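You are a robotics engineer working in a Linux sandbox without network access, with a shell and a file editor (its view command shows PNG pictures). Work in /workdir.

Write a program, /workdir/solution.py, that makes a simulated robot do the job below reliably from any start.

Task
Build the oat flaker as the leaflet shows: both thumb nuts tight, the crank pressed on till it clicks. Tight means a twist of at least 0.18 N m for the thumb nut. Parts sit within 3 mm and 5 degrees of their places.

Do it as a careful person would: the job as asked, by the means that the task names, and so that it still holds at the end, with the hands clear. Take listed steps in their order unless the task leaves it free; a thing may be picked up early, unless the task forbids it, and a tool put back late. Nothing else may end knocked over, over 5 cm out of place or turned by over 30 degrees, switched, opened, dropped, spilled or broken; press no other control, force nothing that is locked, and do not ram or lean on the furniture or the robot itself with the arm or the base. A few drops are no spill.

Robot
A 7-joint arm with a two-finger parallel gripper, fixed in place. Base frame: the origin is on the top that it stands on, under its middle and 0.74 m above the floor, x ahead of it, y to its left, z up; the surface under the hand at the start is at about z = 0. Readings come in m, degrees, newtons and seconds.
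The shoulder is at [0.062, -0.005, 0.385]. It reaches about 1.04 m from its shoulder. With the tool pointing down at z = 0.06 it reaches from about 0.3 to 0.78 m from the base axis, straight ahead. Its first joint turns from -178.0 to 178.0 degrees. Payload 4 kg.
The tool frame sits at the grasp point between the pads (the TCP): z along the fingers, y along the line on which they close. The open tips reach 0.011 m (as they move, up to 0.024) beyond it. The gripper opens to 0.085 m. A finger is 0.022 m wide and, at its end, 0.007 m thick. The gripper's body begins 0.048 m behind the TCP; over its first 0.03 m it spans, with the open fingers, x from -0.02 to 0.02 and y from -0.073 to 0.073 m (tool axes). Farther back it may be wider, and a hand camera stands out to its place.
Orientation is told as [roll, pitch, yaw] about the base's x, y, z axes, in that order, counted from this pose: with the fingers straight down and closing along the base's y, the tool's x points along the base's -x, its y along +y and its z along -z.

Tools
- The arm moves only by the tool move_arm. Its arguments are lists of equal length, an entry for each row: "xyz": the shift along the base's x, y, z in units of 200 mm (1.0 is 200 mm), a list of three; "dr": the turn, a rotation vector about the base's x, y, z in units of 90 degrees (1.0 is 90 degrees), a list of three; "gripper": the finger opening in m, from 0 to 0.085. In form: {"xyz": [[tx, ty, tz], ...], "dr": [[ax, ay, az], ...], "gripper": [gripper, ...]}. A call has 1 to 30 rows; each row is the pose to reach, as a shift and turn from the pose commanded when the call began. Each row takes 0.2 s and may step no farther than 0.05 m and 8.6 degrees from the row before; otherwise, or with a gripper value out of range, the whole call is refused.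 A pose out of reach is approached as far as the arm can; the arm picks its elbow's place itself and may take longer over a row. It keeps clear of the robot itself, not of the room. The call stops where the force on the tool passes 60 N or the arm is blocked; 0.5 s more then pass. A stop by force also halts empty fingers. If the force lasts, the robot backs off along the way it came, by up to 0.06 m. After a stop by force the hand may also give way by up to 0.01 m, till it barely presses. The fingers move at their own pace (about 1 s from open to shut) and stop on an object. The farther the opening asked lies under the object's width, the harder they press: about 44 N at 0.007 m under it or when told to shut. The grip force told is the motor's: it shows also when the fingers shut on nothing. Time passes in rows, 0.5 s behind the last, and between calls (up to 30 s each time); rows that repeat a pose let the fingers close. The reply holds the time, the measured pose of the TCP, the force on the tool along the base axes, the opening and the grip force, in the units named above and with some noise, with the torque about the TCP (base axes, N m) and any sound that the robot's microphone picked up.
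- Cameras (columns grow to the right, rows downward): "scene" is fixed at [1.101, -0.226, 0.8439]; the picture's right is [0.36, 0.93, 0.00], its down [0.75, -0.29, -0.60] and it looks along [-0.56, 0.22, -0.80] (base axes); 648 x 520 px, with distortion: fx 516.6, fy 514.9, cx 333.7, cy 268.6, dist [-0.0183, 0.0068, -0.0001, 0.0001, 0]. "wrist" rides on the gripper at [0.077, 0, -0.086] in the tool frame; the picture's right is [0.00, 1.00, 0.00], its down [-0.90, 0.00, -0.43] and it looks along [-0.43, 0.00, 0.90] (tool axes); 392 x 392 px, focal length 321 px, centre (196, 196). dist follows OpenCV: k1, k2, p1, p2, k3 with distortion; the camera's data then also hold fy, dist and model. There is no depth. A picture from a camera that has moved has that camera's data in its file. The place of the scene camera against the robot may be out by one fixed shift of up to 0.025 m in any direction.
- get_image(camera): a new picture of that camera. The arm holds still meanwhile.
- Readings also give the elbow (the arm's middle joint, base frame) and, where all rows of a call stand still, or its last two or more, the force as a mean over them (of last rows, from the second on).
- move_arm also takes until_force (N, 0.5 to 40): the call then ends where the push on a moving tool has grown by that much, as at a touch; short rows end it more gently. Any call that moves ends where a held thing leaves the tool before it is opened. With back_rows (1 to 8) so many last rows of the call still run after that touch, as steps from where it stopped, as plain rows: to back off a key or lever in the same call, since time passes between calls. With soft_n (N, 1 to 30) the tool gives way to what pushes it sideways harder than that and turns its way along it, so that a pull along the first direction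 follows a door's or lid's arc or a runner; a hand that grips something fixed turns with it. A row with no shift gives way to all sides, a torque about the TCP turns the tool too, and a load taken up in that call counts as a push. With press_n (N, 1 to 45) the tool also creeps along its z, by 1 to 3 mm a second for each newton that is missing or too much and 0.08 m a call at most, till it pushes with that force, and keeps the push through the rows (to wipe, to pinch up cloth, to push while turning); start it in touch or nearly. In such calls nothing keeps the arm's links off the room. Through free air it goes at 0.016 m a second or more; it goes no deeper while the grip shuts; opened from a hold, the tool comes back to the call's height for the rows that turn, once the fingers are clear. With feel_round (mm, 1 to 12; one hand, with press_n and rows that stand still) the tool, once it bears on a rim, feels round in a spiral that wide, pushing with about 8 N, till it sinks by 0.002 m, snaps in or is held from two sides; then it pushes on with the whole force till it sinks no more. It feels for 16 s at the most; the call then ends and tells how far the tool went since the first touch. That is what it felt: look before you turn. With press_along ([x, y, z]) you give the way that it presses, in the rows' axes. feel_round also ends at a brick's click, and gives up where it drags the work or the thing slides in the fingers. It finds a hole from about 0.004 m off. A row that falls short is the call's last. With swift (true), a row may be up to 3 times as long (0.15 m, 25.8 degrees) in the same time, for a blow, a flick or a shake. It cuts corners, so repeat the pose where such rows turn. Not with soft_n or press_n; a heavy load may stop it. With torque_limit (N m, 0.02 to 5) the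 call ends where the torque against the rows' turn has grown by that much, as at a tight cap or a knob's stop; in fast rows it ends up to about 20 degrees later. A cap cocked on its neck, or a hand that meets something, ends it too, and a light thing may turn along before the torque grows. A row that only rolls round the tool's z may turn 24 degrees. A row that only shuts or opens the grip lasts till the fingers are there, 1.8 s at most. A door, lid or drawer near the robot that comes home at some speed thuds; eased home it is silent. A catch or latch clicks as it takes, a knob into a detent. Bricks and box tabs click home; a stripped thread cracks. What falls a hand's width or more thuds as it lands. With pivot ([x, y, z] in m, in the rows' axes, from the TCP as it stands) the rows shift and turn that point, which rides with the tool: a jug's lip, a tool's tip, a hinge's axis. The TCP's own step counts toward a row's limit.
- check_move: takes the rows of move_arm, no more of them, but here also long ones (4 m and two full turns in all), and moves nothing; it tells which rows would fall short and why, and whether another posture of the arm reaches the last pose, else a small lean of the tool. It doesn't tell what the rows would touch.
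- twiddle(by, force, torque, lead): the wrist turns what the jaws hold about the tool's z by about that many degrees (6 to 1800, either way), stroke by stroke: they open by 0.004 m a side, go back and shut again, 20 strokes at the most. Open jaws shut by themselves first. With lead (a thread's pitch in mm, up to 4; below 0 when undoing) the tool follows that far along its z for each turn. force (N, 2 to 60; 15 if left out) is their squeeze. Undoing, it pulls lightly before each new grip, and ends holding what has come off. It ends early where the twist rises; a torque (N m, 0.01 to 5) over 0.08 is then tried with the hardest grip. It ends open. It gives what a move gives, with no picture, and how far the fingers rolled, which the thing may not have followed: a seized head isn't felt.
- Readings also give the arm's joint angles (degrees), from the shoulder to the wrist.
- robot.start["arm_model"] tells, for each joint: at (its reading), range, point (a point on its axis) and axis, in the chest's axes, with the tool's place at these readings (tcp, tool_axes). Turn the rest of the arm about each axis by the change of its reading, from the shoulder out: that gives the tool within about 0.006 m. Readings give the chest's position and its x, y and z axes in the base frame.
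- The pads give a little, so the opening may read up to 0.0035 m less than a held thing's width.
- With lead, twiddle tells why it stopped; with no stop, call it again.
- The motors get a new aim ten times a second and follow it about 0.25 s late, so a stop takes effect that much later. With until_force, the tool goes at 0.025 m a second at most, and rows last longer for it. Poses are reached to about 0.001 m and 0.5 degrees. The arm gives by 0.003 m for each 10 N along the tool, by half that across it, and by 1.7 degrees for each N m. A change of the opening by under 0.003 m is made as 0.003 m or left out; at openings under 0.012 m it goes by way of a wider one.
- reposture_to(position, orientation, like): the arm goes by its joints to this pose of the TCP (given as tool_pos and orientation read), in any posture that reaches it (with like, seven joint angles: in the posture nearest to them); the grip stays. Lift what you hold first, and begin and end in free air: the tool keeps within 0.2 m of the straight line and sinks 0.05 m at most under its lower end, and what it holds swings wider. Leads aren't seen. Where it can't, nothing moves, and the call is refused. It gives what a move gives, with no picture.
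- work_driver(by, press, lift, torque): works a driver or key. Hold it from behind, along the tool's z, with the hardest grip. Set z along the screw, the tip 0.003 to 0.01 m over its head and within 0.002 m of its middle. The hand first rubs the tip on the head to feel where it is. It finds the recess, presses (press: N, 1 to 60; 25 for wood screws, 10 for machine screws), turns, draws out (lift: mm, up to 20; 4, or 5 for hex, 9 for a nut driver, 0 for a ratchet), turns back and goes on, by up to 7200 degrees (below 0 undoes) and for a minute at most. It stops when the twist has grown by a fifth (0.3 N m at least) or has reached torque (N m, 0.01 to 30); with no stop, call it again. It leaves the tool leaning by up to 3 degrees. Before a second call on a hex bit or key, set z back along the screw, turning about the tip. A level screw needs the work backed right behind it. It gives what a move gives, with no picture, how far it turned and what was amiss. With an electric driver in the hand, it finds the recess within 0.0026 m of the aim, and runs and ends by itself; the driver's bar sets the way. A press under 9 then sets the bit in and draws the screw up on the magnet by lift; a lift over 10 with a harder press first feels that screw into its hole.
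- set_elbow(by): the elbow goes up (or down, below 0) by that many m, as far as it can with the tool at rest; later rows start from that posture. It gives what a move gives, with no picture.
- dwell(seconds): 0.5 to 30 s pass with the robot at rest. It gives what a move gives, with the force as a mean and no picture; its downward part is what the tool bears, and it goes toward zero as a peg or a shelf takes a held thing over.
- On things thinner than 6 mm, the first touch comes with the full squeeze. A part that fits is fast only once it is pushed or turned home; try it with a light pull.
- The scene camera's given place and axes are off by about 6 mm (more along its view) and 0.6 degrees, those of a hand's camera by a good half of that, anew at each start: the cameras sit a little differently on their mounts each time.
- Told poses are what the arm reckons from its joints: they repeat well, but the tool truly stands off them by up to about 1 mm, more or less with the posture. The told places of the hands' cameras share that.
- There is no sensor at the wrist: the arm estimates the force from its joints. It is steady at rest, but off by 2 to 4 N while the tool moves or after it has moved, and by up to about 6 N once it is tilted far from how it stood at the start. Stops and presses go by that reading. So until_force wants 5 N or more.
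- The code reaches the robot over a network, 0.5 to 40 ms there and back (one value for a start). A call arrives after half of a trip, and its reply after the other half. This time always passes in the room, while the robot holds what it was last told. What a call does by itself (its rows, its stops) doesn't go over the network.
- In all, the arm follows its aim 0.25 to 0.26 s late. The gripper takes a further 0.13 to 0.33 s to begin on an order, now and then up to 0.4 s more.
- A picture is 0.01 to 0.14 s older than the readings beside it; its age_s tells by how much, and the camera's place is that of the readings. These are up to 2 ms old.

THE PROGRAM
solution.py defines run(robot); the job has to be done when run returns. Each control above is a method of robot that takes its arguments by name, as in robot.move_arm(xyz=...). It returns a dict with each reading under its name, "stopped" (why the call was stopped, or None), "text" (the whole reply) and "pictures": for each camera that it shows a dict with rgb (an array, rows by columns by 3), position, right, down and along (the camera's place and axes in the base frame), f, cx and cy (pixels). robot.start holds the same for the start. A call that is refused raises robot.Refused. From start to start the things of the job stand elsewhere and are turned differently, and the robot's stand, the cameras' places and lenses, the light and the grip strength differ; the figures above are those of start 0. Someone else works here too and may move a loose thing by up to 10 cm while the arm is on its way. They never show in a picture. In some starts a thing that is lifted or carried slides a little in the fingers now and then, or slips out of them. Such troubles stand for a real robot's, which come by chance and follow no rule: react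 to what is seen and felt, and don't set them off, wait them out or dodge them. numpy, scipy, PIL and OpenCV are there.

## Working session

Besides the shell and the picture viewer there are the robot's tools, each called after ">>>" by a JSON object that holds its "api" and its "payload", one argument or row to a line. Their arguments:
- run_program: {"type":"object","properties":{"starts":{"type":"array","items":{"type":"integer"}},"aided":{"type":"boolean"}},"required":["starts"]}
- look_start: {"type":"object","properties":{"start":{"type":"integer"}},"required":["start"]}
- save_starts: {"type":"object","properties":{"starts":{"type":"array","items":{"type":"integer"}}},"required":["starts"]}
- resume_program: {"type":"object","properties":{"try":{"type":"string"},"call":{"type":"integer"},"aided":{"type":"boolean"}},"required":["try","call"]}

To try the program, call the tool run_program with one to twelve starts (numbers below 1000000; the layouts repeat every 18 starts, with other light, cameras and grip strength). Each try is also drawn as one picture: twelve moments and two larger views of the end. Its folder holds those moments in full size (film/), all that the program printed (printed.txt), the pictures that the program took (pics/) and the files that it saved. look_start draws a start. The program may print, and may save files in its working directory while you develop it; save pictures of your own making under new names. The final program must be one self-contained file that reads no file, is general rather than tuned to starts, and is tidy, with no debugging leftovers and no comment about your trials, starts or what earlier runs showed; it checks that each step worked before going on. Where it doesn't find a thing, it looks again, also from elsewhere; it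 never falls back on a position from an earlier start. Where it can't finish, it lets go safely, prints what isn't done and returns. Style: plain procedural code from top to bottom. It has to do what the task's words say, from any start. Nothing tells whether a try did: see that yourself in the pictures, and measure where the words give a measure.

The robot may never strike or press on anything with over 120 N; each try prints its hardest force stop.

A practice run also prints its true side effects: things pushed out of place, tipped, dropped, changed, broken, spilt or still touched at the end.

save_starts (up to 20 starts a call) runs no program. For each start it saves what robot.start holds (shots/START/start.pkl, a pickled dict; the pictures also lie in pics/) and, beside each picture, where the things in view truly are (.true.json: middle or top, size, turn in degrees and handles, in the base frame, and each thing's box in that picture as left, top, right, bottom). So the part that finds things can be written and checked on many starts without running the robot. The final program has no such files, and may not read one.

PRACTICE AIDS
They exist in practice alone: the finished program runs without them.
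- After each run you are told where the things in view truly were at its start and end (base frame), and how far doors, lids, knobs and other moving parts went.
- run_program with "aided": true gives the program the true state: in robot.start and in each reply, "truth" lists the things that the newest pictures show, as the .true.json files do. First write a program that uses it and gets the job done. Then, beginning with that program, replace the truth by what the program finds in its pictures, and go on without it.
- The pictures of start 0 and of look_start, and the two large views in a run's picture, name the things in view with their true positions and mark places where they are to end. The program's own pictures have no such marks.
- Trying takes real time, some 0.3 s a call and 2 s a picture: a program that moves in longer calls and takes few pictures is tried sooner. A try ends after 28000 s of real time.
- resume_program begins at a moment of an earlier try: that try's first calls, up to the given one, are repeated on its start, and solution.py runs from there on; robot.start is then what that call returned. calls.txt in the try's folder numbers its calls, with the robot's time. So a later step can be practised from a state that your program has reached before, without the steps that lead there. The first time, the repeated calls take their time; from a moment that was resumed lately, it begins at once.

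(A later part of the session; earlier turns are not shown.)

```bash
cd /workdir && cat src/70_grips.py
```

```text
# ---------------------------------------------------------------- grips

def cloud(xs, ys, zs):
    """Points a millimetre apart that fill a line or a rectangle."""
    spans = [np.arange(span[0], span[-1] + 0.01) for span in map(np.atleast_1d, (xs, ys, zs))]
    return np.stack(np.meshgrid(*spans), -1).reshape(-1, 3) * MM


def grips_on(kind, closing, approach, across, contact, spots, depths, pitches, offsets=(0,), cost=0.0):
    """Tool poses, in a part's frame, whose pads cover enough of the contact points (lengths in mm).

    The pads close along one axis; their tips go so deep past a spot, from a direction pitched about that axis.
    Where they touch a round part along a line, they must also cover some way to both sides of it."""
    found, shape, tip = [], MODELS[kind], tip_reach(across * MM)
    line_contact = (np.ptp(contact, axis=0) > 0).sum() == 1
    aside = 2 * MM * line_contact * unit(np.cross(closing, contact[-1] - contact[0]))
    for side, spot, pitch, depth, offset in itertools.product((1, -1), spots, pitches, depths, offsets):
        z = spin(closing, pitch) @ approach
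        R = np.c_[np.cross(side * closing, z), side * closing, z]
        G = pose(np.array(spot) * MM + z * (depth * MM - tip) + R[:, 0] * offset * MM, R)
        on_pad = apply(inverse(G), contact + np.array([ORIGIN, aside, -aside])[:, None])
        inside = (np.abs(on_pad[..., 0]) < 10.51 * MM) & (on_pad[..., 2] < tip) & (on_pad[..., 2] > tip - 28 * MM)
        on_pad = on_pad[0, inside.all(0)]
        size = len(on_pad) if line_contact else 0.8 * np.sqrt(len(on_pad))
        if size < 5:
            continue
        centre = on_pad.mean(0)
        if distance(hand_shape((across + 3) * MM)["whole"], apply(inverse(G), shape["skin"])).min() > 0.9 * MM:
            lever = apply(G, centre) - shape["middle"]
            found.append({"G": G, "width": across * MM, "centre": centre, "off middle": np.hypot(*lever[:2]),
                          "cost": cost + 10 / min(size, 14) + 25 * np.linalg.norm(lever) + 30 * abs(centre[0])})
    return found


def grips_of(kind):
    """All ways to hold a kind of part."""
    if "grips" in MODELS[kind]:
        return MODELS[kind]["grips"]
    around, upper = range(0, 360, 15), range(-60, 61, 15)
    if kind in ("bearing", "keeper"):
        high = 21 if kind == "bearing" else 12
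        spots = [(0, y, high / 2) for y in (0, 18, 37)]
        top = cloud((-7, 7), (-47, 47), high / 2)
        top = top[(np.abs(np.abs(top[:, 1]) - 15.5 * MM) > 4.5 * MM) | (kind == "keeper")]
        found = (grips_on(kind, X, -Z, 16, cloud(0, (-47, 47), (0.5, high)), spots, (high / 2 - 3, 0.5, -2), around)
                 + grips_on(kind, Z, X, high, top, spots, (5, 1, -2), around))
    elif kind == "scoop":
        found = grips_on(kind, X, -Z, 58, cloud(0, (-38, 38), (2, 35)), [(0, y, 28) for y in (0, 25, -25)],
                         (12, 4), range(-60, 61, 15))
        for y in (-41.6, 41.6):
            found += grips_on(kind, Y, -Z, 2.4, cloud((-24, 24), y, (16, 35.5)), [(0, y, 30)], (0.5, 8, -2),
                              range(-45, 46, 15), (0, 10, -10))
        for roll in (0, 15, -15, 30, -30):
            found += grips_on(kind, spin(Y, roll) @ X, spin(Y, roll) @ -Z, 15.8, cloud(0, (-59, -53), 20),
                              [(0, -58, 20)], (8,), upper, cost=1)
    elif kind == "bridge":
        found = grips_on(kind, Y, -Z, 48, cloud((-55, 55), 0, (0.5, 7.5)), [(x, 0, 4) for x in (0, 20, 40)],
                         (5, 2, 0), range(-45, 46, 15))
    elif kind == "nut":
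        rim = cloud(0, 0, (4.4, 13.5))
        found = grips_on(kind, X, -Z, 25.4, rim, [(0, 0, 9)], (5, 2.5), range(0, 181, 15), (0, 5, -5))
        for low, pitches in ((1.6, (30, 45, 60)), (12.2, (120, 135, 150))):
            found += grips_on(kind, X, -Z, 25.4, rim, [(0, y, low) for y in (0, 2, -2)], (0,), pitches, (11, -11))
    elif kind == "hopper":
        found = grips_on(kind, X, -Z, 58, cloud(0, 0, (43, 65)), [(0, 0, 54)], (8, 2), range(0, 181, 15))
    elif kind == "lid":
        found = (grips_on(kind, X, -Z, 21.6, cloud(0, 0, (19.5, 30.5)), [(0, 0, 25)], (7, 3),
                          range(0, 61, 15), (0, 4, -4))
                 + grips_on(kind, X, -Z, 58.6, cloud(0, 0, (6, 11)), [(0, 0, 8.5)], (4,), range(0, 181, 15), cost=1))
    elif kind == "crank":
        found = []
        for roll in (0, 15, -15, 165, 180, 195):
            found += grips_on(kind, spin(X, roll) @ Z, spin(X, roll) @ Y, 20, cloud((1, 21), 0, 0),
                              [(4, 0, 0), (1, 0, 0)], (6, 3.5), (-30, -15, -7, 0, 7, 15, 30), (0, 2, -2))
    else:
        face = cloud(0, (-14, 14), (-14, 14))
        found = (grips_on(kind, X, -Z, 64, face[np.linalg.norm(face, axis=1) < 14 * MM], [(0, 0, 10)], (4.5,), (0,),
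                          (0, 3.5, -3.5), cost=0.5)
                 + grips_on(kind, Y, -Z, 30, cloud((-31, 31), 0, 0), [(0, 0, 0)], (7,), range(-45, 46, 15)))
    MODELS[kind]["grips"] = {key: np.array([grip[key] for grip in found]) for key in found[0]}
    return MODELS[kind]["grips"]


def symmetries(kind):
    """The turns that leave a part looking as before."""
    if kind in ROUND:
        return [turn(Z, a) for a in range(0, 360, 15)]
    if "roller" in kind:
        return [turn(X, a) @ turn(Z, b) for a in range(0, 360, 5) for b in (0, 180)[:1 + (kind == "idle roller")]]
    same = [turn(Z, a) for a in (0, 180)[:1 + (kind in ("bearing", "keeper", "bridge"))]]
    if kind in ("keeper", "bridge"):
        same += [pose(2 * MODELS[kind]["middle"]) @ turn(Y, 180) @ T for T in same]
    return same


def hand_clearance(tools, opening, skip=(), extra=(), limit=0.01):
    """The least distance between the hand, at any of the tool poses, and the known and extra things."""
    hand = hand_shape(opening)
    tools = np.reshape(tools, (-1, 4, 4))
    least = clearance(hand["fine"] @ tools[:, :3, :3].transpose(0, 2, 1) + tools[:, None, :3, 3], skip, limit)
    things = [(thing["kind"], thing["T"]) for name, thing in WORLD.items() if name not in skip] + list(extra)
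    for (kind, T), tool_pose in itertools.product(things, tools):
        shape, relative = MODELS[kind], inverse(tool_pose) @ T
        if (least > 0 and "skin" in shape
                and distance(hand["whole"], apply(relative, [shape["middle"]]))[0] < shape["radius"]):
            least = min(least, distance(hand["whole"], apply(relative, shape["skin"])).min())
    return least


# ---------------------------------------------------------------- planning how to get a part to its seat

BACK_OFF = 0.05


def stop_at(kind, T, cost=0.0, seat=None):
    """A pose where a part is taken or left, with the tool's pose and a first cost for each grip there."""
    grips = grips_of(kind)
    tools = (T @ np.array(symmetries(kind)))[:, None] @ grips["G"]
    costs = np.full(tools.shape[:2], cost, float)
    tilt = np.degrees(np.arccos(np.clip(-tools[..., 2, 2], -1, 1)))
    lowest = (tools[..., 2, 3] + tip_reach(grips["width"]) * tools[..., 2, 2] - 0.011 * np.abs(tools[..., 2, 0])
              - (grips["width"] / 2 + 0.007) * np.abs(tools[..., 2, 1]))
    floor = BOARD_TOP if apply(T, MODELS[kind]["corners"])[:, 2].min() > BOARD_TOP - MM else 0
    costs += (tilt / 40) ** 2 + 1.5 * tools[..., 2, 0].clip(-1, 0) ** 2
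    for failed in STATE["failed"]:
        costs += 2.5 * ((np.abs(tools - failed)[..., :3, :] < (0.2, 0.2, 0.2, 0.012)).all((-1, -2)))
    costs[(tilt > 92) | (lowest < floor + MM)] = np.inf
    if seat and kind in ("bearing", "keeper", "bridge"):
        costs += (grips["off middle"] / 0.015) ** 2
    if seat and kind == "nut":
        costs[:, (grips["G"][:, 2, 2] > -0.999) | (np.abs(grips["centre"][:, 0]) > MM)] = np.inf
    open_ = np.isfinite(costs)
    if open_.any():
        q, ok = postures(tools[open_])
        strain = 0.12 * (q[:, 4] ** 2 + q[:, 6] ** 2) + 3 * (np.abs(q[:, 3] - 1.45) - 0.75).clip(0) ** 2
        costs[open_] += np.where(ok, strain + 2 * q[:, 2] ** 2, np.inf)
    return {"T": T, "tools": tools, "costs": costs, "openings": {}, "seat": seat}


def way_in(T, seat):
    """The tool poses that lead to a tool pose: along the fingers, or along a seat's path."""
    if seat is None:
        return [shifted(T, -BACK_OFF * T[:3, 2]), T]
    return [shifted(T, shift) for shift in seat["path"]] + [T]


def try_out(name, kind, stop, variant, grip):
    """What the tightness of the room costs for one grip at one stop, and how wide to open there."""
    T, across, seat = stop["tools"][variant, grip], grips_of(kind)["width"][grip], stop["seat"]
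    if clearance(apply(T, hand_shape(across + 6 * MM)["fine"]), (name,), 2 * MM) < MM:
        return np.inf, None
    ins, outs = way_in(T, seat), way_in(T, None)
    rise = (0.07 if seat else 0.042) * Z
    ways = ins, outs, [T, shifted(T, rise)], [outs[0], shifted(outs[0], rise)]
    paths = [np.concatenate([line(a, b, 0.02) for a, b in zip(way, way[1:])]) for way in ways]
    q, ok = postures(ins[0])
    if not ok[0] or not line_reachable(np.concatenate(paths), q[0]):
        return np.inf, None
    others = [other for other in WORLD if other not in FLOOR]
    if hand_clearance(T, across, others) < 1.2 * MM:
        return np.inf, None
    best = (np.inf, None)
    for play in (3 * MM,) if seat else (7 * MM, 4 * MM):
        opening = min(0.085, max(0.0125, across + 2 * play))
        room = hand_clearance(paths[1], opening, FLOOR + (name,))
        if room < MM or hand_clearance(paths[1], opening, others, [(kind, stop["T"])]) < MM:
            continue
        if seat:
            room = min(room, hand_clearance(paths[0], across, (name,)))
            load = apply(inverse(T) @ stop["T"], MODELS[kind]["skin"])
            if clearance(np.array([apply(at, load) for at in paths[0]]), (name, "frame")) < 2 * MM:
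                continue
        if room >= MM:
            best = min(best, (3.5 * max(0, 1 - room / (7 * MM)) ** 2 + 0.6 * (play == 4 * MM), opening))
            if room > 6 * MM:
                break
    return best


def chosen(kind, stop, variant, grip):
    T = stop["tools"][variant, grip]
    return {"tool": T, "part": T @ inverse(grips_of(kind)["G"][grip]), "opening": stop["openings"][variant, grip],
            "seat": stop["seat"]}


def best_stop(name, stops, grip):
    """The cheapest of the stops at which the hand can leave a part that it holds by a given grip."""
    options = sorted((cost, k, variant) for k, stop in enumerate(stops)
                     for variant, cost in enumerate(stop["costs"][:, grip]))
    for cost, k, variant in options:
        if np.isfinite(cost):
            cost, stops[k]["openings"][variant, grip] = try_out(name, KINDS[name], stops[k], variant, grip)
            if np.isfinite(cost):
                return chosen(KINDS[name], stops[k], variant, grip)
    return None


def cheapest_plan(name, kind, first, between, seats):
    """The first transfer on the cheapest way from a stop to one of the seats, by any of the stops between."""
    stops = [first] + between + seats
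    grip_costs = grips_of(kind)["cost"] + 2.5
    table = np.array([stop["costs"].min(0) for stop in stops])
    for _ in range(1500):
        remaining = np.r_[np.full(1 + len(between), np.inf), np.zeros(len(seats))]
        for _ in range(4):
            onward = table[1:] + remaining[1:, None]
            total = table[:1 + len(between)] + grip_costs + onward.min(0)
            remaining[:1 + len(between)] = total.min(1)
        if not np.isfinite(remaining[0]):
            return None
        steps, here = [], 0
        while here <= len(between) and len(steps) < 8:
            grip = total[here].argmin()
            steps += [(here, grip), (1 + onward[:, grip].argmin(), grip)]
            here = steps[-1][0]
        steps = [(k, stops[k]["costs"][:, grip].argmin(), grip) for k, grip in steps]
        untried = [(k, variant, grip) for k, variant, grip in steps if (variant, grip) not in stops[k]["openings"]]
        if not untried:
            take, leave = [chosen(kind, stops[k], variant, grip) for k, variant, grip in steps[:2]]
            grips, grip = grips_of(kind), steps[0][2]
            hold = {"index": grip, "grip": inverse(grips["G"][grip]), "width": grips["width"][grip],
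                    "centre": grips["centre"][grip]}
            return {"take": take, "leave": leave, "hold": hold, "cost": remaining[0], "transfers": len(steps) // 2}
        for k, variant, grip in untried:
            cost, stops[k]["openings"][variant, grip] = try_out(name, kind, stops[k], variant, grip)
            stops[k]["costs"][variant, grip] += cost
            table[k, grip] = stops[k]["costs"][:, grip].min()
    return None


def free_spots(name):
    """Places on the board with room round them and within easy reach, the best first."""
    spots = apply(WORLD["board"]["T"], np.mgrid[-0.38:0.38:39j, -0.07:0.07:8j, BOARD_TOP:BOARD_TOP:1j].reshape(3, -1).T)
    room = np.array([clearance(spot + np.outer((0.005, 0.06), Z), FLOOR + (name,), 0.11) for spot in spots])
    merit = np.where(room > min(0.04, MODELS[KINDS[name]]["radius"] + 0.012), room, -np.inf)
    merit -= 0.25 * np.abs(np.linalg.norm(spots, axis=1) - 0.52)
    best = []
    while len(best) < 3 and np.isfinite(merit.max()):
        best.append(spots[merit.argmax()])
        merit[np.linalg.norm(spots - best[-1], axis=1) < 0.07] = -np.inf
    return best


def resting_stops(name, spot):
    """The poses in which a part can be left at a spot, to be taken again by another grip."""
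    kind, stops = KINDS[name], []
    shape = MODELS[kind]
    for side in UNDERSIDES[kind]:
        upright_round = kind in ROUND and abs(side[2]) == 1
        for yaw in range(0, 360, 360 if upright_round else 30) if np.abs(side).max() == 1 else ():
            R = spin(Z, yaw) @ aligning(side, -Z)
            T = pose(spot - R @ shape["middle"], R)
            T = shifted(T, Z * (BOARD_TOP - apply(T, shape["corners"])[:, 2].min()))
            if clearance(apply(T, shape["skin"]), FLOOR + (name,)) > 8 * MM:
                stops.append(stop_at(kind, T))
    return stops


def plan_for(name):
    """How to take a part and where to leave it next: in one of the seats, or on the board in another pose."""
    kind, T = KINDS[name], WORLD[name]["T"]
    if kind in ROUND and abs(T[2, 2]) < 0.999:
        T = T @ turn(Z, -np.degrees(np.arctan2(T[2, 0], T[2, 1])))
    first = stop_at(kind, T)
    goals = [stop_at(kind, seat["T"], seat["cost"], seat) for seat in seats_for(kind)]
    best = cheapest_plan(name, kind, first, [], goals)
    for spot in free_spots(name) if best is None or best["cost"] > 11 else ():
        plan = cheapest_plan(name, kind, first, resting_stops(name, spot), goals)
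        if plan and (best is None or plan["cost"] < best["cost"]):
            best = plan
        if plan:
            break
    return best


# ---------------------------------------------------------------- the seats (mm, in the frame's axes)

def join(name, home, T):
    """Makes a seated part one with the frame's model; T is its pose in the frame's axes."""
    STATE["seated"][name] = {"kind": KINDS[name], "home": home, "T": T}
    WORLD.pop(name, None)
    MODELS["frame"] = joined(MODELS["frame"], MODELS[KINDS[name]], T)


def free_homes(kind):
    """Where a kind of part belongs and none of its kind sits yet."""
    places = {"scoop": [(0, -6, 15.5)], "bearing": [(-42, 0, 71.2), (42, 0, 71.2)], "idle roller": [(0, 15.5, 87.3)],
              "drive roller": [(0, -15.5, 87.3)], "keeper": [(-42, 0, 92.2), (42, 0, 92.2)], "bridge": [(0, 0, 104.2)],
              "nut": [(-42, 0, 112.2), (42, 0, 112.2)], "hopper": [(0, 0, 105.2)], "lid": [(0, 0, 165.2)],
              "crank": [(63, -15.5, 87.3)]}
    taken = [part["home"][:2, 3] / MM for part in STATE["seated"].values() if part["kind"] == kind]
    return [pose(np.array(place) * MM) for place in places[kind]
            if all(np.linalg.norm(at - place[:2]) > 5 for at in taken)]


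def seats_for(kind):
    """The free seats of a kind of part: where it is let go, and the shifts that lead there.

    A keeper is taken on down by the spare height, until it sits or the finger tips touch the rollers."""
    frame, seats = WORLD["frame"]["T"], []
    for home in free_homes(kind):
        above = 129 - home[2, 3] / MM
        if kind == "scoop":
            ways = [(pose(), [(0, -out, high), (0, -out, 20), (0, -out, 1.5), (0, 0, 1.5)], cost)
                    for out, high, cost in ((93, 70, 0), (60, 125, 3), (40, 125, 3.5), (20, 125, 4))]
        elif kind == "crank":
            ways = [(pose(out * MM * X) @ turn(X, a), [(34 - out, 0, 0), (22 - out, 0, 0)], cost + abs(a) / 60)
                    for a in range(-90, 91, 15) for out, cost in ((0.5, 2.5), (2, 5.5), (3.5, 8), (6, 12))]
        elif kind == "nut":
            ways = [(pose(8 * MM * Z), [(0, 0, 30), (0, 0, 9)], 0)]
        elif kind in ("hopper", "lid"):
            ways = [(pose(), [(0, 0, 40), (0, 0, 12)], 0)]
        elif "roller" in kind:
            ways = [(pose(high * MM * Z), [(0, 0, 70), (0, 0, 22)], 0.15 * high) for high in (0, 2.5)]
        else:
            ways = [(pose(high * MM * Z), [(0, 0, above + 20 - high), (0, 0, above - high)], 0.15 * high)
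                    for high in ((0, 3, 5.5) if kind == "keeper" else (0,))]
        for change, path, cost in ways:
            seats.append({"home": home, "T": frame @ home @ change, "cost": cost, "shifts": np.array(path) * MM,
                          "path": np.array(path) * MM @ frame[:3, :3].T, "spare": change[2, 3] * (kind == "keeper")})
    return seats
```

```bash
cd /workdir && cat src/80_watching.py src/85_handling.py
```

```text
# ---------------------------------------------------------------- keeping track of things

SURE = 0.55
SEEMS_NEARER = 1.1 * MM  # by so much a part in the fingers looks nearer to the camera than it is


class Stuck(Exception):
    """The job can't go on."""


def views_round(target, reach, slants, skip=(), earlier=()):
    """Pictures of a target from several sides, after the earlier ones."""
    views = list(earlier)
    for slant in slants:
        view = look(target, reach, slant, views, skip)
        views += [view] if view else []
    return views


def survey(slant, aside=0.03):
    """Pictures all along the board."""
    stops = [(u, aside * (-1) ** k, BOARD_TOP) for k, u in enumerate(np.linspace(-0.42, 0.42, 7))]
    views = []
    for stop in sorted(apply(WORLD["board"]["T"], stops), key=np.linalg.norm):
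        view = look(stop, 0.45, slant, views[-1:])
        views += [view] if view else []
    return views


def leaflet_views():
    """Pictures of the leaflet's two ends, from well above it."""
    ends = apply(WORLD["leaflet"]["T"], [(-0.2, 0.03, 0.05), (0.2, 0.03, 0.05)])
    return [view for end in ends for view in views_round(end, 0.45, (20,), ("leaflet",))]


def take_stock():
    """Finds the board, the leaflet and the parts, and how the camera sits."""
    pictures = STATE["robot"].start["pictures"]
    STATE["told mount"] = STATE["mount"] = inverse(tool()) @ camera_pose(pictures["wrist"])
    put("board", "board", board_in_scene(view_of(pictures["scene"])))
    put("unknown", "unknown", WORLD["board"]["T"])
    put("room", "room", WORLD["board"]["T"])
    move(STATE["parked"])
    views = survey(16)
    del WORLD["unknown"]
    find_board(views)
    put("room", "room", WORLD["board"]["T"])
    find_leaflet(views)
    large = ["frame", "hopper", "bridge", "lid"]
    for name in large:
        find(name, views)
    if "frame" not in WORLD and find("frame", survey(28, 0.08)) < 0.45:
        raise Stuck("the frame was not found")
    close = views_round(middle_of("frame"), 0.24, (10, 45, 45, 45), ("frame",))
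    calibrate(views + close, [name for name in ["board"] + large if name in WORLD])
    find_leaflet(views + leaflet_views())
    for name in large:
        find(name, views + close if name == "frame" else views)
    find_missing(views)
    calibrate(views + close, [name for name in ["board", *KINDS] if name in WORLD])
    STATE["frame at start"] = STATE["frame at survey"] = WORLD["frame"]["T"]
    for name, kind in (("bridge", "rest"), ("idle roller", "cradle"), ("drive roller", "cradle")):
        if name in WORLD:
            along = unit(WORLD[name]["T"][:3, 0] * (1, 1, 0))
            put(f"{name}'s {kind}", kind, pose((*middle_of(name)[:2], BOARD_TOP), np.c_[along, np.cross(Z, along), Z]))


def audit(views):
    """Forgets the loose parts that the views should show but don't."""
    for name in [name for name in KINDS if name in WORLD and name != "frame"]:
        points = apply(WORLD[name]["T"], shape_of(name)["patches"][0])
        showing = [view for view in views
                   if (in_picture(view, pixels(view, points)) & ~covered(view, points, (name,))).mean() > 0.7]
        if showing and colouring(KINDS[name], WORLD[name]["T"], showing, (name,)) < 0.15:
            del WORLD[name]


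def inspect(name, anywhere):
    """Finds from close by how a part lies near its noted place; gives how well it was seen.

    It takes more pictures for as long as there is doubt."""
    kind, views = KINDS[name], []
    for slants in ((20, 40), (55, 30), (45, 60)):
        centre = middle_of(name)
        views = views_round(centre, 0.15 + 1.1 * shape_of(name)["radius"], slants, (name,), views)
        found = recognise(name, centre, views, anywhere=anywhere)
        for place in likely_places(name, views, 2) if found["quality"] < 0.7 else ():
            if np.linalg.norm(place - centre) < 0.14:
                found = max(found, recognise(name, place, views), key=lambda result: result["score"])
        if found["quality"] < 0.42:
            break
        T, margin = which_way_round(name, found["T"], views) if kind in ("nut", "bearing", "scoop") else (found["T"], 1)
        put(name, kind, T)
        if np.linalg.norm(middle_of(name) - centre) > 0.01:
            views = []
        elif margin > (0.25 if kind == "nut" else 0.12) and found["quality"] > SURE:
            break
    return found["quality"]


def locate(name):
    """Makes sure from close by where a part lies, and searches for it if it isn't where it was."""
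    last = STATE["lost"].pop(name, None)
    for attempt in range(7):
        if name in WORLD:
            last = middle_of(name)
            raised = apply(WORLD[name]["T"], shape_of(name)["corners"])[:, 2].min() > BOARD_TOP + 11 * MM
            if inspect(name, raised or attempt > 2) > SURE - 0.02 * attempt:
                return True
            del WORLD[name]
        if attempt == 0 and last is not None:
            views = views_round(last * (1, 1, 0), 0.38, (15, 30, 30))
        elif attempt % 3 == 1 and name != "frame":
            views = views_round(middle_of("frame"), 0.28, (15, 45, 45, 45), ("frame",))
        else:
            views = survey(12 + 4 * attempt, 0.1 * (-1) ** attempt)
        audit(views)
        find_missing(views, name)
    return False


def spin_lock(kind, T):
    """The weight that keeps a round part from turning about its axis in a fit."""
    turns = (0.1, 1e3, 1e3) if "roller" in kind else (1e3, 1e3, 0.1 if kind in ROUND else 1e3)
    return trust(turns, 1e3, T[:3, :3])


def see_grip(view):
    """Measures how the held part sits between the fingers; gives how well it was seen.

    One picture tells little of depth, so the part keeps its depth in the fingers unless it has clearly slid."""
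    held, axes = STATE["held"], view["tool"][:3, :3]
    shape, pads = MODELS[held["kind"]], pose(held["centre"])

    def shown(T):
        return outline(shape, T, view, (id(shape),))[1].sum()

    def fitted(slip, turns, depth):
        guess = view["tool"] @ slip @ held["grip"]
        lever = apply(view["tool"], held["centre"]) - guess[:3, 3]
        prior = trust(turns, (3, 0.3, depth), axes, lever) + spin_lock(held["kind"], guess)
        T, quality = fit(held["kind"], guess, [view], (id(shape),), prior, (4, 3, 2, 2, 1.5, 1.5, 1, 1))
        return T, quality * min(1, 1.1 * np.sqrt(shown(T) / expected))

    expected = shown(view["tool"] @ held["grip"])
    if expected < 25:
        return 0.5
    (T, quality), free = fitted(pose(), 0.15, 0.03), fitted(pose(), (0.15, 6, 0.15), 3)
    for x, z, pitch in ((0, 0, 0), (0, 0, 9), (0, 0, -9), (0, 5, 0), (5, 0, 0), (-5, 0, 0), (0, -4, 0), (0, 9, 0),
                        (0, 0, 20), (0, 0, -20), (0, 0, 35), (0, 0, -35)):
        if max(quality, free[1]) > 0.72:
            break
        other = fitted(pose(np.array((x, 0, z)) * MM) @ pads @ turn(Y, pitch) @ inverse(pads), (2, 6, 1), 3)
        if other[1] > max(quality, free[1], 0.55) + 0.08:
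            free = other
    slid = shifted(free[0], axes @ unit((held["centre"] - STATE["mount"][:3, 3]) * (1, 0, 1)) * SEEMS_NEARER)
    off, turned = gap(slid @ inverse(held["grip"]) @ pads, T @ inverse(held["grip"]) @ pads)
    if max(off, np.radians(turned) * shape["radius"]) > 2.5 * MM and free[1] > max(quality + 0.04, SURE):
        T = slid
    quality = max(quality, free[1])
    if quality > 0.4:
        held["grip"] = inverse(view["tool"]) @ T
        view["holding"] = ((shape, T),)
    return quality


def see_frame(views):
    """Measures the frame's pose anew; False if it isn't near where it was.

    It keeps its height and tilt unless it has rocked. A lone picture of a mere corner of it changes nothing."""
    before = WORLD["frame"]["T"]
    if len(views) == 1 and outline(MODELS["frame"], before, views[0], ("frame",))[1].sum() < 100:
        return True
    T, quality = fit("frame", before, views, ("frame",), trust(1, 3))
    for far, count in ((0.006, 6), (0.012, 12), (0.018, 16)):
        for a in np.arange(count) * 360 / count if quality < 0.7 else ():
            other = fit("frame", shifted(before, far * heading(a)), views, ("frame",), trust((1, 1, 2), 3))
            if other[1] > quality + 0.06:
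                T, quality = other
    if angle(T[:3, 2], before[:3, 2]) < {1: 1.5, 2: 0.9}.get(len(views), 0):
        steady = nudged(before, difference(T, before) * (0, 0, 1, 1, 1, 0))
        T, quality = fit("frame", steady, views, ("frame",), trust((0.005, 0.005, 2), (3, 3, 0.01)), (3, 2, 1.5, 1, 1))
    if quality > 0.5:
        put("frame", "frame", T)
    return quality > 0.5


def locate_frame():
    if not see_frame(views_round(middle_of("frame"), 0.26, (25, 45), ("frame",))):
        if not locate("frame"):
            raise Stuck("the frame is lost")
        measure_frame()


def measure_frame():
    return see_frame(views_round(middle_of("frame"), 0.24, (10, 45, 45, 45), ("frame",)))


def follow_board():
    """Where the frame has moved, the board may have slid along, with all that lies on it.

    After the arm has met something, board and leaflet are looked for anew as well."""
    if gap(WORLD["frame"]["T"], STATE["frame at survey"])[0] < 0.01 and STATE["stops"] == STATE["stops at survey"]:
        return
    before, STATE["frame at survey"] = WORLD["board"]["T"], WORLD["frame"]["T"]
    riding = [name for name in WORLD if name not in (*FLOOR, "frame", "room") and off_board(middle_of(name)) < 0]
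    views = survey(16)
    STATE["stops at survey"] = STATE["stops"]
    if len(views) > 4:
        find_board(views)
        find_leaflet(views + leaflet_views())
    for name in riding:
        WORLD[name]["T"] = WORLD["board"]["T"] @ inverse(before) @ WORLD[name]["T"]


# ---------------------------------------------------------------- taking and leaving parts

# In mm: how far aside and how high a seated part may seem to be, and how far its seat truly lets it move.
LEEWAY = {"scoop": (2.3, 3, 2.3), "idle roller": (4, 4.2, (2, 0.3, 0)), "drive roller": (4, 4.2, (2, 0.3, 0)),
          "nut": (3, 3, 0), "hopper": (3.5, 3, 1), "lid": (4, 3, 2), "crank": (5, 3.5, (2, 0, 0))}


def feel(goal, step=2 * MM, limit=7):
    """Moves gently, and stops at a touch; gives the distance that was left."""
    move(goal, step=step, until_force=limit)
    return gap(goal, tool())[0]


def holding():
    """Whether the fingers still stand at the held part's width."""
    return max(STATE["held"]["width"] - 4.5 * MM, MM) < width() < STATE["held"]["width"] + 3 * MM


def held_corners():
    return apply(tool() @ STATE["held"]["grip"], MODELS[STATE["held"]["kind"]]["corners"])


def lift():
    """Raises the held part off what it lay on, and clear of the frame's pins if it was among them."""
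    frame, corners = WORLD["frame"]["T"], held_corners()
    if (np.abs(apply(inverse(frame), corners.mean(0))[:2]) > (0.07, 0.06)).any():
        return move(shifted(tool(), 0.04 * Z), step=0.008)
    rise = apply(frame, MODELS["frame"]["corners"])[:, 2].max() + 0.015 - corners[:, 2].min()
    return feel(shifted(tool(), max(rise, 0.03) * frame[:3, 2]), 5 * MM, 12) < 3 * MM


def take(name, plan):
    """Picks a part up; False if it isn't in the hand afterwards.

    The fingers pass beside the crank's arm and then move up to it, to stay off the frame when the crank goes home."""
    kind, goal, opening = KINDS[name], plan["take"]["tool"], plan["take"]["opening"]
    back = pose(-BACK_OFF * Z)
    if not travel(goal @ back, opening):
        return False
    before = WORLD[name]["T"]
    T, quality = fit(kind, before, [snap()], (name,), trust((0.3, 0.3, 2), (2, 2, 0.3)) + spin_lock(kind, before))
    if quality < 0.35 or gap(T, before)[0] > 5 * MM:
        return False
    goal = T @ inverse(before) @ goal
    way_down = shifted(goal, -2.5 * MM * T[:3, 0] * (kind == "crank"))
    settle(way_down @ back)
    if feel(way_down, 4 * MM, 8) < 2 * MM:
        if kind == "crank":
            feel(shifted(goal, 1.6 * MM * T[:3, 0]), MM, 6)
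        fingers(0)
        STATE["held"] = {"name": name, "kind": kind, **plan["hold"]}
        STATE["held"]["grip"] = pose(apply(inverse(tool()), goal[:3, 3]) * (1, 0, 1)) @ plan["hold"]["grip"]
        if holding():
            del WORLD[name]
            if lift() and holding() and see_grip(snap()) > 0.4:
                return True
            put(name, kind, T)
            if holding():
                feel(goal, 4 * MM)
        STATE["held"] = None
        fingers(opening)
    move(tool() @ back, step=0.012)
    return False


def let_go(opening):
    """Opens the fingers and backs away along them."""
    held, STATE["held"] = STATE["held"], None
    put(held["name"], held["kind"], tool() @ held["grip"])
    fingers(opening)
    move(tool() @ pose(-BACK_OFF * Z), step=0.012)


def set_down(stop):
    """Leaves the held part on the board; False if the hand couldn't get there."""
    held = STATE["held"]
    if not travel(shifted(stop["part"] @ inverse(held["grip"]), 0.04 * Z)) or not holding():
        return False
    see_grip(snap())
    goal = stop["part"] @ inverse(held["grip"])
    settle(shifted(goal, 0.012 * Z))
    feel(shifted(goal, -0.5 * MM * Z), 1.5 * MM, 6)
    let_go(stop["opening"])
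    return True


def put_aside():
    """Frees the hand: sets down what it still holds, wherever there is room."""
    held = STATE["held"]
    for spot in free_spots(held["name"]):
        stop = holding() and best_stop(held["name"], resting_stops(held["name"], spot), held["index"])
        if stop and set_down(stop):
            return
    if holding():
        feel(shifted(tool(), Z * (BOARD_TOP - held_corners()[:, 2].min())), 4 * MM)
        let_go(min(0.085, held["width"] + 0.012))
    else:
        STATE["held"], STATE["lost"][held["name"]] = None, tool()[:3, 3]


def work_in(goal, along):
    """Slides the held part to its goal, and feels round for the way wherever it catches; with a nut it always does.

    Feeling round may leave the hand astray, so the part is set straight after it,
    and turned a little if it stays caught."""
    held, stalls = STATE["held"], 0

    def off():
        return (tool() @ held["grip"] - goal)[:3, 3]

    STATE["clicked"] = False
    for near in {"nut": (-3, 2.5, 3.5, 3.5), "crank": (6,) * 4, "keeper": (6,) * 7}.get(held["kind"], (2.8,) * 6):
        feel(shifted(STATE["aim"], (max(-off() @ along, 0) + 0.5 * MM) * along), 3 * MM, 6)
        caught_at = off() @ along
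        if not holding() or STATE["clicked"] or caught_at > -near * MM:
            return holding() and (STATE["clicked"] or caught_at < 6 * MM)
        if move(STATE["aim"], rest=2, press_n=9, feel_round=3, press_along=along.tolist()):
            feel(shifted(STATE["aim"], -3 * MM * along), MM, 2)
        if not holding() or STATE["clicked"]:
            return holding()
        see_grip(snap())
        stalls = stalls + 1 if off() @ along < min(caught_at + 2 * MM, -near * MM, -2.5 * MM) else 0
        aside = off() - (off() @ along) * along
        excess = unit(aside) * max(0, np.linalg.norm(aside) - 2.5 * MM)
        wiggle = spin(along, 1.3 * ((stalls + 1) // 2) * (-1) ** stalls)
        straight = pose(goal[:3, 3] + off() - excess, wiggle @ goal[:3, :3]) @ inverse(held["grip"])
        if gap(straight, tool())[1] > 10:
            return False
        if gap(straight, tool())[0] > MM or gap(straight, tool())[1] > 0.7:
            feel(straight, 2 * MM, 12)
    return False


def carry(goal):
    """Takes the held part to a pose at the frame, low over the board for as long as it can, lest it fall far."""
    middle = apply(STATE["held"]["grip"], MODELS[STATE["held"]["kind"]]["middle"])
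    bottom = carried(goal, width())[..., 2].min()
    ways = []
    for a, far, high in itertools.product(range(0, 360, 30), (0, 0.04, 0.08, 0.12, 0.16), (0.04, 0.075)):
        beside = shifted(goal, far * heading(a))
        low = shifted(beside, min(0, high - bottom) * Z)
        at = apply(low, middle)
        cost = np.linalg.norm(at - apply(tool(), middle)) + 1.3 * far + 2 * high + 2 * max(0, off_board(at) + 0.05)
        ways += [(cost, low, beside)] * (far > 0 or a == 0)

    def summit(T):
        return max(apply(step["goal"], middle)[2] for step in route(T, width()) or [{"goal": pose(Z)}])

    best, tried = (summit(goal), []), 0
    for _, low, beside in sorted(ways, key=lambda way: way[0]):
        if best[0] < 0.115 or tried == 5:
            break
        tools = np.concatenate([line(low, beside), line(beside, goal)])
        if (clearance(carried(low, width()), limit=0.016) > 0.015
                and clearance(carried(tools, width()), limit=0.015) > 0.014):
            q, ok = postures(tools)
            if ok.all() and np.abs(np.diff(q, axis=0)).max() < 0.25 and links_clear(q):
                best, tried = min(best, (summit(low), [low, beside]), key=lambda way: way[0]), tried + 1
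    return all(travel(T) for T in best[1] + [goal])


def bring_to_seat(stop):
    """Carries the held part along its seat's path, looking at part and frame on the way."""
    held, seat = STATE["held"], stop["seat"]
    release = inverse(WORLD["frame"]["T"]) @ stop["part"]

    def aim(shift):
        return WORLD["frame"]["T"] @ pose(shift) @ release @ inverse(held["grip"])

    if not carry(aim(seat["shifts"][0])):
        return False
    for count, shift in enumerate(seat["shifts"]):
        left = feel(aim(shift), 5 * MM) if count else 0
        if left > (2.5 if STATE["reply"].get("stopped") else 5) * MM or not holding():
            return False
        if count < 2:
            view = snap()
            if see_grip(view) < 0.4 or not see_frame([view]):
                return False
            settle(aim(shift))
    return work_in(WORLD["frame"]["T"] @ shifted(release, -seat["spare"] * Z), -unit(seat["path"][-1]))


def back_out(stop):
    """Draws the hand back out of a seat that the part didn't go into."""
    out = unit(stop["seat"]["path"][-1])
    left = (stop["tool"][:3, 3] + stop["seat"]["path"][0] - tool()[:3, 3]) @ out
    if left > 0 and gap(stop["tool"], tool())[0] < 0.15:
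        feel(shifted(tool(), left * out), 5 * MM, 20)


def check_seat(name, home):
    """Looks, twice if in doubt, whether a part that was let go sits in its seat, and if so counts it to the frame."""
    kind = KINDS[name]
    aside, high, play = LEEWAY.get(kind, (3.5, 3.5, 0.4))
    for slants in ((35, 50), (20, 40, 55)):
        put(name, kind, WORLD["frame"]["T"] @ home)
        views = views_round(middle_of(name), 0.21, slants, (name,))
        if not (views and see_frame(views)):
            locate_frame()
            continue
        frame = WORLD["frame"]["T"]
        if kind == "crank":
            guesses = [frame @ home @ pose(out * MM * X) @ turn(X, a)
                       for out in (0, 7) for a in (0, 15, -15, 35, -35, 60, -60, 90, -90)]
        else:
            guesses = [frame @ pose(above * MM * Z) @ home for above in (0, 5, 9, 20, 30, 41)]
        T, quality = max((fit(kind, guess, views, (name,), trust(3, 3) + spin_lock(kind, guess)) for guess in guesses),
                         key=lambda found: found[1] - 0.05 * (gap(found[0], guesses[0])[0] > 3 * MM))
        put(name, kind, T)
        off = difference(inverse(frame) @ T, home)[3:] / MM
        askew = angle(T[:3, 0], frame[:3, 0]) if kind == "crank" else gap(T, frame @ home)[1]
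        misfit = max(np.hypot(*off[:2]) / aside, abs(off[2]) / high, askew / (8 if kind in ("nut", "crank") else 4))
        if quality > 0.45 and misfit < 1:
            join(name, home, shifted(home, np.clip(off, -np.array(play), play) * (MM, MM, 0)))
            return True
        if quality > 0.6 and misfit > 1.7:
            break
    return False
```

```bash
cd /workdir && cat src/86_nudging.py src/87_fastening.py src/90_main.py
```

```text
# ---------------------------------------------------------------- moving things into a better place

def tips_at(point, R):
    """The tool pose at which the lowest side of the shut finger tips is at a point."""
    corners = np.array([(x, y, tip_reach(0)) for x in (-0.011, 0.011) for y in (-0.0075, 0.0075)]) @ R.T
    return pose(point - corners[corners[:, 2] < corners[:, 2].min() + MM].mean(0), R)


def can_follow(tools, opening, skip):
    """Whether the hand can go through the tool poses without touching anything but what is skipped."""
    path = np.concatenate([line(a, b, 0.01) for a, b in zip(tools, tools[1:])])
    q, ok = postures(path[0])
    return ok[0] and line_reachable(path, q[0]) and hand_clearance(path, opening, skip) > 1.5 * MM


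def steady_frame():
    """Lifts the bare frame a little further onto the board if it overhangs so far that a push would tip it."""
    frame, board = WORLD["frame"]["T"], WORLD["board"]["T"]
    across = apply(inverse(board), frame[:3, 3])[1]
    if abs(across) < 0.084 or STATE["seated"] or STATE["frame lifts"] > 1:
        return
    inward = -np.sign(across) * board[:3, 1]
    level = pose((*frame[:2, 3], BOARD_TOP), aligning(frame[:3, 2], Z) @ frame[:3, :3])
    skin = apply(level, BARE_FRAME["skin"])
    far = min(abs(across) - 0.05, 0.039 - gap(frame, STATE["frame at start"])[0])
    shares = np.linspace(0.3, 1, 4)[:, None, None]
    while far > 0 and clearance(skin + shares * far * inward, FLOOR + ("frame",)) < 4 * MM:
        far -= 2 * MM
    walls = sorted([(0.042 * X, 55 * MM, 0.0216), (-0.042 * X, 55 * MM, 0.0216), (0.044 * Y, 32 * MM, 0.0118)],
                   key=lambda wall: frame[:3, :3] @ wall[0] @ inward)
    for (wall, low, thick), lean, facing in itertools.product(walls, (0, 15, -15), (1, -1)) if far > 0.012 else ():
        closing, opening = facing * unit(wall), thick + 0.014
        R = spin(closing, lean) @ np.c_[np.cross(Z, closing), closing, -Z]
        G = pose(wall + low * Z, R) @ pose(-tip_reach(thick) * Z)
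        grip, end = frame @ G, shifted(level, far * inward) @ G
        raised, over = shifted(level, 7 * MM * Z) @ G, shifted(end, 7 * MM * Z)
        if (can_follow([shifted(grip, 0.085 * Z), grip], opening, ())
                and can_follow([grip, raised, over, end, shifted(end, 0.085 * Z)], opening, ("frame",))
                and travel(shifted(grip, 0.085 * Z), opening)):
            STATE["frame lifts"] += 1
            if feel(grip, 4 * MM, 8) < 3 * MM:
                fingers(0)
                if abs(width() - thick) < 4 * MM and move(raised, step=2 * MM):
                    feel(over, 3 * MM, 10)
                    level[:2, 3] = (tool() @ inverse(G))[:2, 3]
                    put("frame", "frame", level)
                    feel(shifted(level, -MM * Z) @ G, 1.5 * MM, 12)
                fingers(opening)
            move(shifted(tool(), 0.085 * Z), step=0.012)
            if not measure_frame():
                locate_frame()
            return


def drags(name):
    """The shifts that would bring a part into more room or nearer without running it into anything, the best first.

    They keep away from the ends of the table and from its edge opposite the leaflet."""
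    skin = apply(WORLD[name]["T"], shape_of(name)["skin"])
    skip = (name, "table") + ("board",) * bool(skin[:, 2].min() > BOARD_TOP - 3 * MM)
    least = min(clearance(skin, skip), 2 * MM) - MM
    back = inverse(WORLD["board"]["T"])
    leaflet_side = np.sign(apply(back, middle_of("leaflet"))[1])
    options = []
    for a, far in itertools.product(range(0, 360, 15), (0.02, 0.04, 0.08, 0.12)):
        shift = far * heading(a)
        middle = middle_of(name) + shift
        if clearance(skin + np.arange(0.005, far + MM, 0.005)[:, None, None] * heading(a), skip) > least:
            u, v, _ = apply(back, middle)
            reach = np.linalg.norm((middle - STATE["arm"]["point"][1])[:2])
            merit = clearance(skin + shift, skip) - 0.03 * far - max(0, reach - 0.68, 0.3 - reach)
            merit -= 3 * max(0, abs(u) - 0.47, -leaflet_side * v - 0.16, leaflet_side * v - 0.24)
            options.append((merit + RANDOM.uniform(0, 3 * MM), shift))
    return [shift for _, shift in sorted(options, key=lambda option: -option[0])]


def drag(name):
    """Draws a part that no grip reaches into more room, under the shut finger tips; False if it can't be reached.

    They press with their flat end or with a level edge, and beside the part's holes, in which a corner could stick."""
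    T, skin = WORLD[name]["T"], apply(WORLD[name]["T"], shape_of(name)["skin"])
    aside = T[:3, :3] @ {"keeper": 0.018 * Y, "bearing": 0.026 * Y, "bridge": 0.027 * X}.get(KINDS[name], ORIGIN)
    aim = middle_of(name) + aside * np.copysign(abs(T[2, 2]) > 0.7, aside[2])
    top = skin[np.argmax(skin[:, 2] - 0.6 * np.linalg.norm((skin - aim)[:, :2], axis=1))]
    top = skin[(np.abs(skin[:, 2] - top[2]) < 2 * MM) & (np.linalg.norm(skin - top, axis=1) < 0.01)].mean(0)
    touches = np.array([tips_at(top, spin(heading(a), tilt) @ spin(Z, a + yaw) @ TOOL_DOWN)
                        for tilt in (0, 15, 25, 35, 45, 55) for a in range(0, 360, 15)
                        for yaw in ((0, 90, 180, 270) if tilt else (0,))])
    touches = [touch for touch in touches[postures(touches)[1]]
               if hand_clearance(shifted(touch, 4 * MM * Z), 0) > 1.5 * MM]
    for shift, touch in itertools.product(drags(name)[:10], touches[::1 + len(touches) // 100]):
        touch = shifted(touch, 2.5 * MM * unit(shift))
        above = shifted(touch, 0.04 * Z)
        if (can_follow([above, touch, shifted(touch, shift), shifted(above, shift)], 0, (name,))
                and can_follow([above, shifted(touch, 4 * MM * Z)], 0, ()) and travel(above, 0)):
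            feel(shifted(touch, -3 * MM * Z), 3 * MM, 5)
            move(STATE["aim"], rest=3, press_n=8, press_along=(-Z).tolist())
            move(shifted(STATE["aim"], shift), step=3 * MM, press_n=8, press_along=(-Z).tolist())
            move(shifted(tool(), 0.04 * Z), step=0.012)
            put(name, KINDS[name], shifted(T, 0.9 * shift))
            return True
    return False


# ---------------------------------------------------------------- the thumb nuts and the crank

PITCH = 1.25  # mm
THREAD_START = 8.3 * MM  # above a nut's seat


def twist(by, torque):
    """Turns the nut between the fingers; gives how far they rolled with it, and whether the torque was reached."""
    reply = STATE["robot"].twiddle(by=by, force=15, torque=torque, lead=PITCH if by > 0 else -PITCH)
    note(reply)
    STATE["opening"] = max(width(), 0.038)
    if width() < 0.035:
        fingers(0.038)
    why = str(reply.get("stopped"))
    return reply.get("fingers rolled", 0) * ("nothing" not in why), "rose to the torque" in why


def round_nut(home, height, R):
    """The tool pose, turned much like R, whose pads cover a nut that stands so high above its seat."""
    frame = WORLD["frame"]["T"]
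    return pose(apply(frame, home[:3, 3] + (height + 3 * MM + tip_reach(0.0254)) * Z),
                aligning(R[:, 2], -frame[:3, 2]) @ R)


def screw_down(name, home, height=THREAD_START):
    """Screws down the nut that is between the fingers, so high on its stud; False if it didn't get tight.

    The strokes may drag the frame along, so the hand is centred on the stud anew between them.
    The last stroke asks for more twist than is needed, and the fingers may slip before they give that much."""
    STATE["held"] = None

    def strokes(by, torque):
        nonlocal height
        rolled, rose = twist(by, torque)
        height = max(0, height - rolled / 360 * PITCH * MM)
        put(name, "nut", WORLD["frame"]["T"] @ shifted(home, height * Z))
        see_frame([snap()])
        settle(round_nut(home, height, tool()[:3, :3]))
        return rolled, rose

    for by in (120, 360, 600, 600, 600, 540, 360):
        rolled, rose = strokes(by, 0.24)
        if rose or rolled < by / 2:
            break
    down = rose and height < 1.7 * MM
    tight = (rose or rolled > 0) and any(strokes(40, torque)[1] or down for torque in (0.34, 0.26, 0.21, 0.19))
    move(tool() @ pose(-BACK_OFF * Z), step=0.012)
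    return tight


def screw_again(name, home):
    """Goes back to a nut that is on its stud but not tight in its seat, eases it and screws it down anew."""
    height = np.clip(apply(inverse(WORLD["frame"]["T"]), WORLD[name]["T"][:3, 3])[2] - home[2, 3], 0, THREAD_START)
    tools = np.array([round_nut(home, height, spin(Z, yaw) @ TOOL_DOWN) for yaw in range(0, 360, 30)])
    q, ok = postures(tools)
    goal = tools[np.argmin(np.abs(q[:, 6]) + 10 * ~ok)]
    if not travel(goal @ pose(-BACK_OFF * Z), 0.042) or feel(goal, 4 * MM, 8) > 2 * MM:
        return False
    twist(-200, 0.6)
    return screw_down(name, home, height + 200 / 360 * PITCH * MM)


def press_on():
    """Pushes the held crank along the shaft until it clicks; False if it doesn't, and a light pull draws it off.

    The roller is eased back to the middle of its end play."""
    along = -WORLD["frame"]["T"][:3, 0]
    for push in (7, 11):
        feel(shifted(tool(), 9 * MM * along), 1.5 * MM, push)
        if STATE["clicked"]:
            break
    move(shifted(tool(), -2 * MM * along))
    return STATE["clicked"] or holding() and feel(shifted(tool(), -12 * MM * along), 1.5 * MM, 6) > 4 * MM


def push_home(home):
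    """Pushes with the finger tips on the hub of the crank that hangs on the shaft; False if it didn't go home."""
    frame = WORLD["frame"]["T"]
    put("crank", "crank", frame @ home)
    STATE["clicked"] = False
    for yaw, lean in itertools.product((180, 0), (0, 15, 30)):
        R = spin(Y, lean) @ spin(Z, yaw) @ TOOL_DOWN
        goal = frame @ pose(home[:3, 3] + (0.033, 0, -0.007) - tip_reach(0) * R[:, 2], R)
        ready = shifted(goal, 0.028 * frame[:3, 0])
        if postures([goal, ready])[1].all() and travel(shifted(ready, 0.04 * Z), 0):
            feel(ready, 4 * MM)
            left = feel(shifted(goal, -8 * MM * frame[:3, 0]), 2 * MM, 8)
            if not STATE["clicked"]:
                left = feel(shifted(goal, -8 * MM * frame[:3, 0]), MM, 8)
            move(ready, step=0.012)
            move(shifted(ready, 0.05 * Z))
            return STATE["clicked"] or 2 * MM < left < 9 * MM
    return False


def threaded_on(name):
    """The seat of a nut that is on its stud, or of the crank when it is on the shaft; else None."""
    at = apply(inverse(WORLD["frame"]["T"]), WORLD[name]["T"][:3, 3])
    axis = {"nut": Z, "crank": X}.get(KINDS[name])
    for home in free_homes(KINDS[name]) if axis is not None else ():
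        off = at - home[:3, 3]
        if np.linalg.norm(np.cross(off, axis)) < 4 * MM and -7 * MM < off @ axis < 13 * MM:
            return home
    return None


# ---------------------------------------------------------------- the job

ORDER = ["scoop", "bearing 1", "bearing 2", "idle roller", "drive roller", "keeper 1", "keeper 2", "bridge",
         "nut 1", "nut 2", "hopper", "lid", "crank"]


def transfer(name, plan):
    """Takes a part to a better place on the board, or into its seat; gives the seat if it was made fast there."""
    kind, stop = KINDS[name], plan["leave"]
    if not take(name, plan):
        STATE["failed"].append(plan["take"]["tool"])
        return None
    if stop["seat"] is None:
        if not set_down(stop):
            STATE["failed"].append(stop["tool"])
            put_aside()
        return None
    home = stop["seat"]["home"]
    if kind != "crank":
        home = home @ inverse(stop["seat"]["T"]) @ stop["part"]
    if not bring_to_seat(stop) or kind == "crank" and not press_on():
        STATE["failed"].append(stop["tool"])
        lost_at_seat = not holding() and gap(stop["tool"], tool())[0] < 0.07
        back_out(stop)
        put_aside()
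        locate_frame()
        if not lost_at_seat:
            return None
        fast = kind not in ("nut", "crank")
    elif kind == "nut":
        fast = screw_down(name, home)
    else:
        let_go(stop["opening"])
        fast = True
    put(name, kind, WORLD["frame"]["T"] @ home)
    if not fast:
        locate_frame()
        put(name, kind, WORLD["frame"]["T"] @ home)
    return home if fast else None


def install(name):
    """Gets one part from wherever it lies into its seat."""
    for _ in range(24):
        steady_frame()
        follow_board()
        if not locate(name):
            raise Stuck(f"the {KINDS[name]} was not found")
        home = threaded_on(name)
        if home is not None:
            fast = push_home(home) if name == "crank" else screw_again(name, home)
        else:
            plan = plan_for(name)
            if plan is None:
                drag(name)
                continue
            home = transfer(name, plan)
            fast = home is not None
        if fast and check_seat(name, home):
            return
    raise Stuck(f"the {KINDS[name]} could not be brought into its seat")


def withdraw():
    """Takes the hand up, well clear of everything, and back to where it began."""
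    feel(shifted(tool(), 0.05 * Z), 5 * MM)
    travel(up_high(tool()))
    travel(STATE["parked"])


def run(robot):
    connect(robot)
    try:
        take_stock()
        for name in ORDER:
            install(name)
        print("The oat flaker is built.")
    except (Stuck, robot.Refused) as reason:
        print(f"Stopped: {reason}. Not fitted:", ", ".join(name for name in ORDER if name not in STATE["seated"]))
        if STATE["held"]:
            put_aside()
    withdraw()
```

```bash
cd /workdir && sed -n 185,225p runs/035_start143/calls.txt | cut -c1-260; ls runs/035_start143/pics | tail; cat tile.py; cat build.py
```

```text
185 332.5 s move_arm
186 340.1 s reposture_to
187 340.1 s get_image
188 340.9 s move_arm
189 344.0 s move_arm
190 345.6 s move_arm
191 347.3 s move_arm
192 347.3 s get_image
193 351.8 s move_arm
194 354.9 s reposture_to
195 357.7 s reposture_to
196 359.2 s move_arm
197 360.5 s move_arm
198 362.2 s move_arm
199 362.2 s get_image
200 363.1 s move_arm
201 365.6 s move_arm
202 365.6 s get_image
203 366.6 s move_arm
204 367.3 s move_arm
205 368.8 s move_arm
206 379.1 s move_arm
207 379.1 s get_image
208 379.9 s move_arm
209 380.6 s move_arm
210 382.6 s move_arm
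211 384.1 s move_arm
212 416.6 s move_arm
213 418.3 s move_arm
215_wrist.json
215_wrist.png
221_wrist.json
221_wrist.png
228_wrist.json
228_wrist.png
232_wrist.json
232_wrist.png
237_wrist.json
237_wrist.png
"""tile.py RUN call,call,.. [columns]: wrist pictures of a final-build run by call number"""
import sys,cv2,numpy as np,glob
run=sys.argv[1]; ns=sys.argv[2].split(','); C=int(sys.argv[3]) if len(sys.argv)>3 else 4
calls=[l.split()[0] for l in open(f'runs/{run}/calls.txt') if 'get_image' in l]
fs=sorted(glob.glob(f'runs/{run}/pics/*_wrist.png'),key=lambda p:int(p.split('/')[-1].split('_')[0]))[1:]
print(len(calls),len(fs))
ims=[]
for n in ns:
    im=cv2.imread(fs[calls.index(n)]); cv2.putText(im,n,(5,20),0,0.7,(0,0,255),2); ims.append(im)
while len(ims)%C: ims.append(ims[0]*0)
cv2.imwrite('tmp/v.png',np.vstack([np.hstack(ims[i:i+C]) for i in range(0,len(ims),C)]))
"""python build.py [--stop NAME] [--resume runs/X/ck_..pkl] [--extra file] [--final]"""
import sys,glob,pickle,zlib,base64,re,os
a=sys.argv[1:]; opt=lambda k: a[a.index(k)+1] if k in a else None
s=''.join(open(f).read() for f in sorted(glob.glob('/workdir/src/*.py')))
if '--final' not in a:
    d=open('/workdir/dev_log.py').read()
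    if opt('--stop'): d=d.replace('STOP_AFTER = None','STOP_AFTER = %r'%opt('--stop'))
    if opt('--resume'):
        f=glob.glob(opt('--resume'))[0]; n=int(re.search(r'ck_(\d+)',f).group(1))
        d=d.replace('RESUME = None','RESUME = %r'%base64.b64encode(zlib.compress(pickle.dumps((n,pickle.load(open(f,'rb')))))))
        print('resume',os.path.basename(os.path.dirname(f)),'call',n)
    s+=d
    if opt('--extra'): s+='\n\n'+open(opt('--extra')).read()
compile(s,'solution.py','exec'); open('/workdir/solution.py','w').write(s)
```

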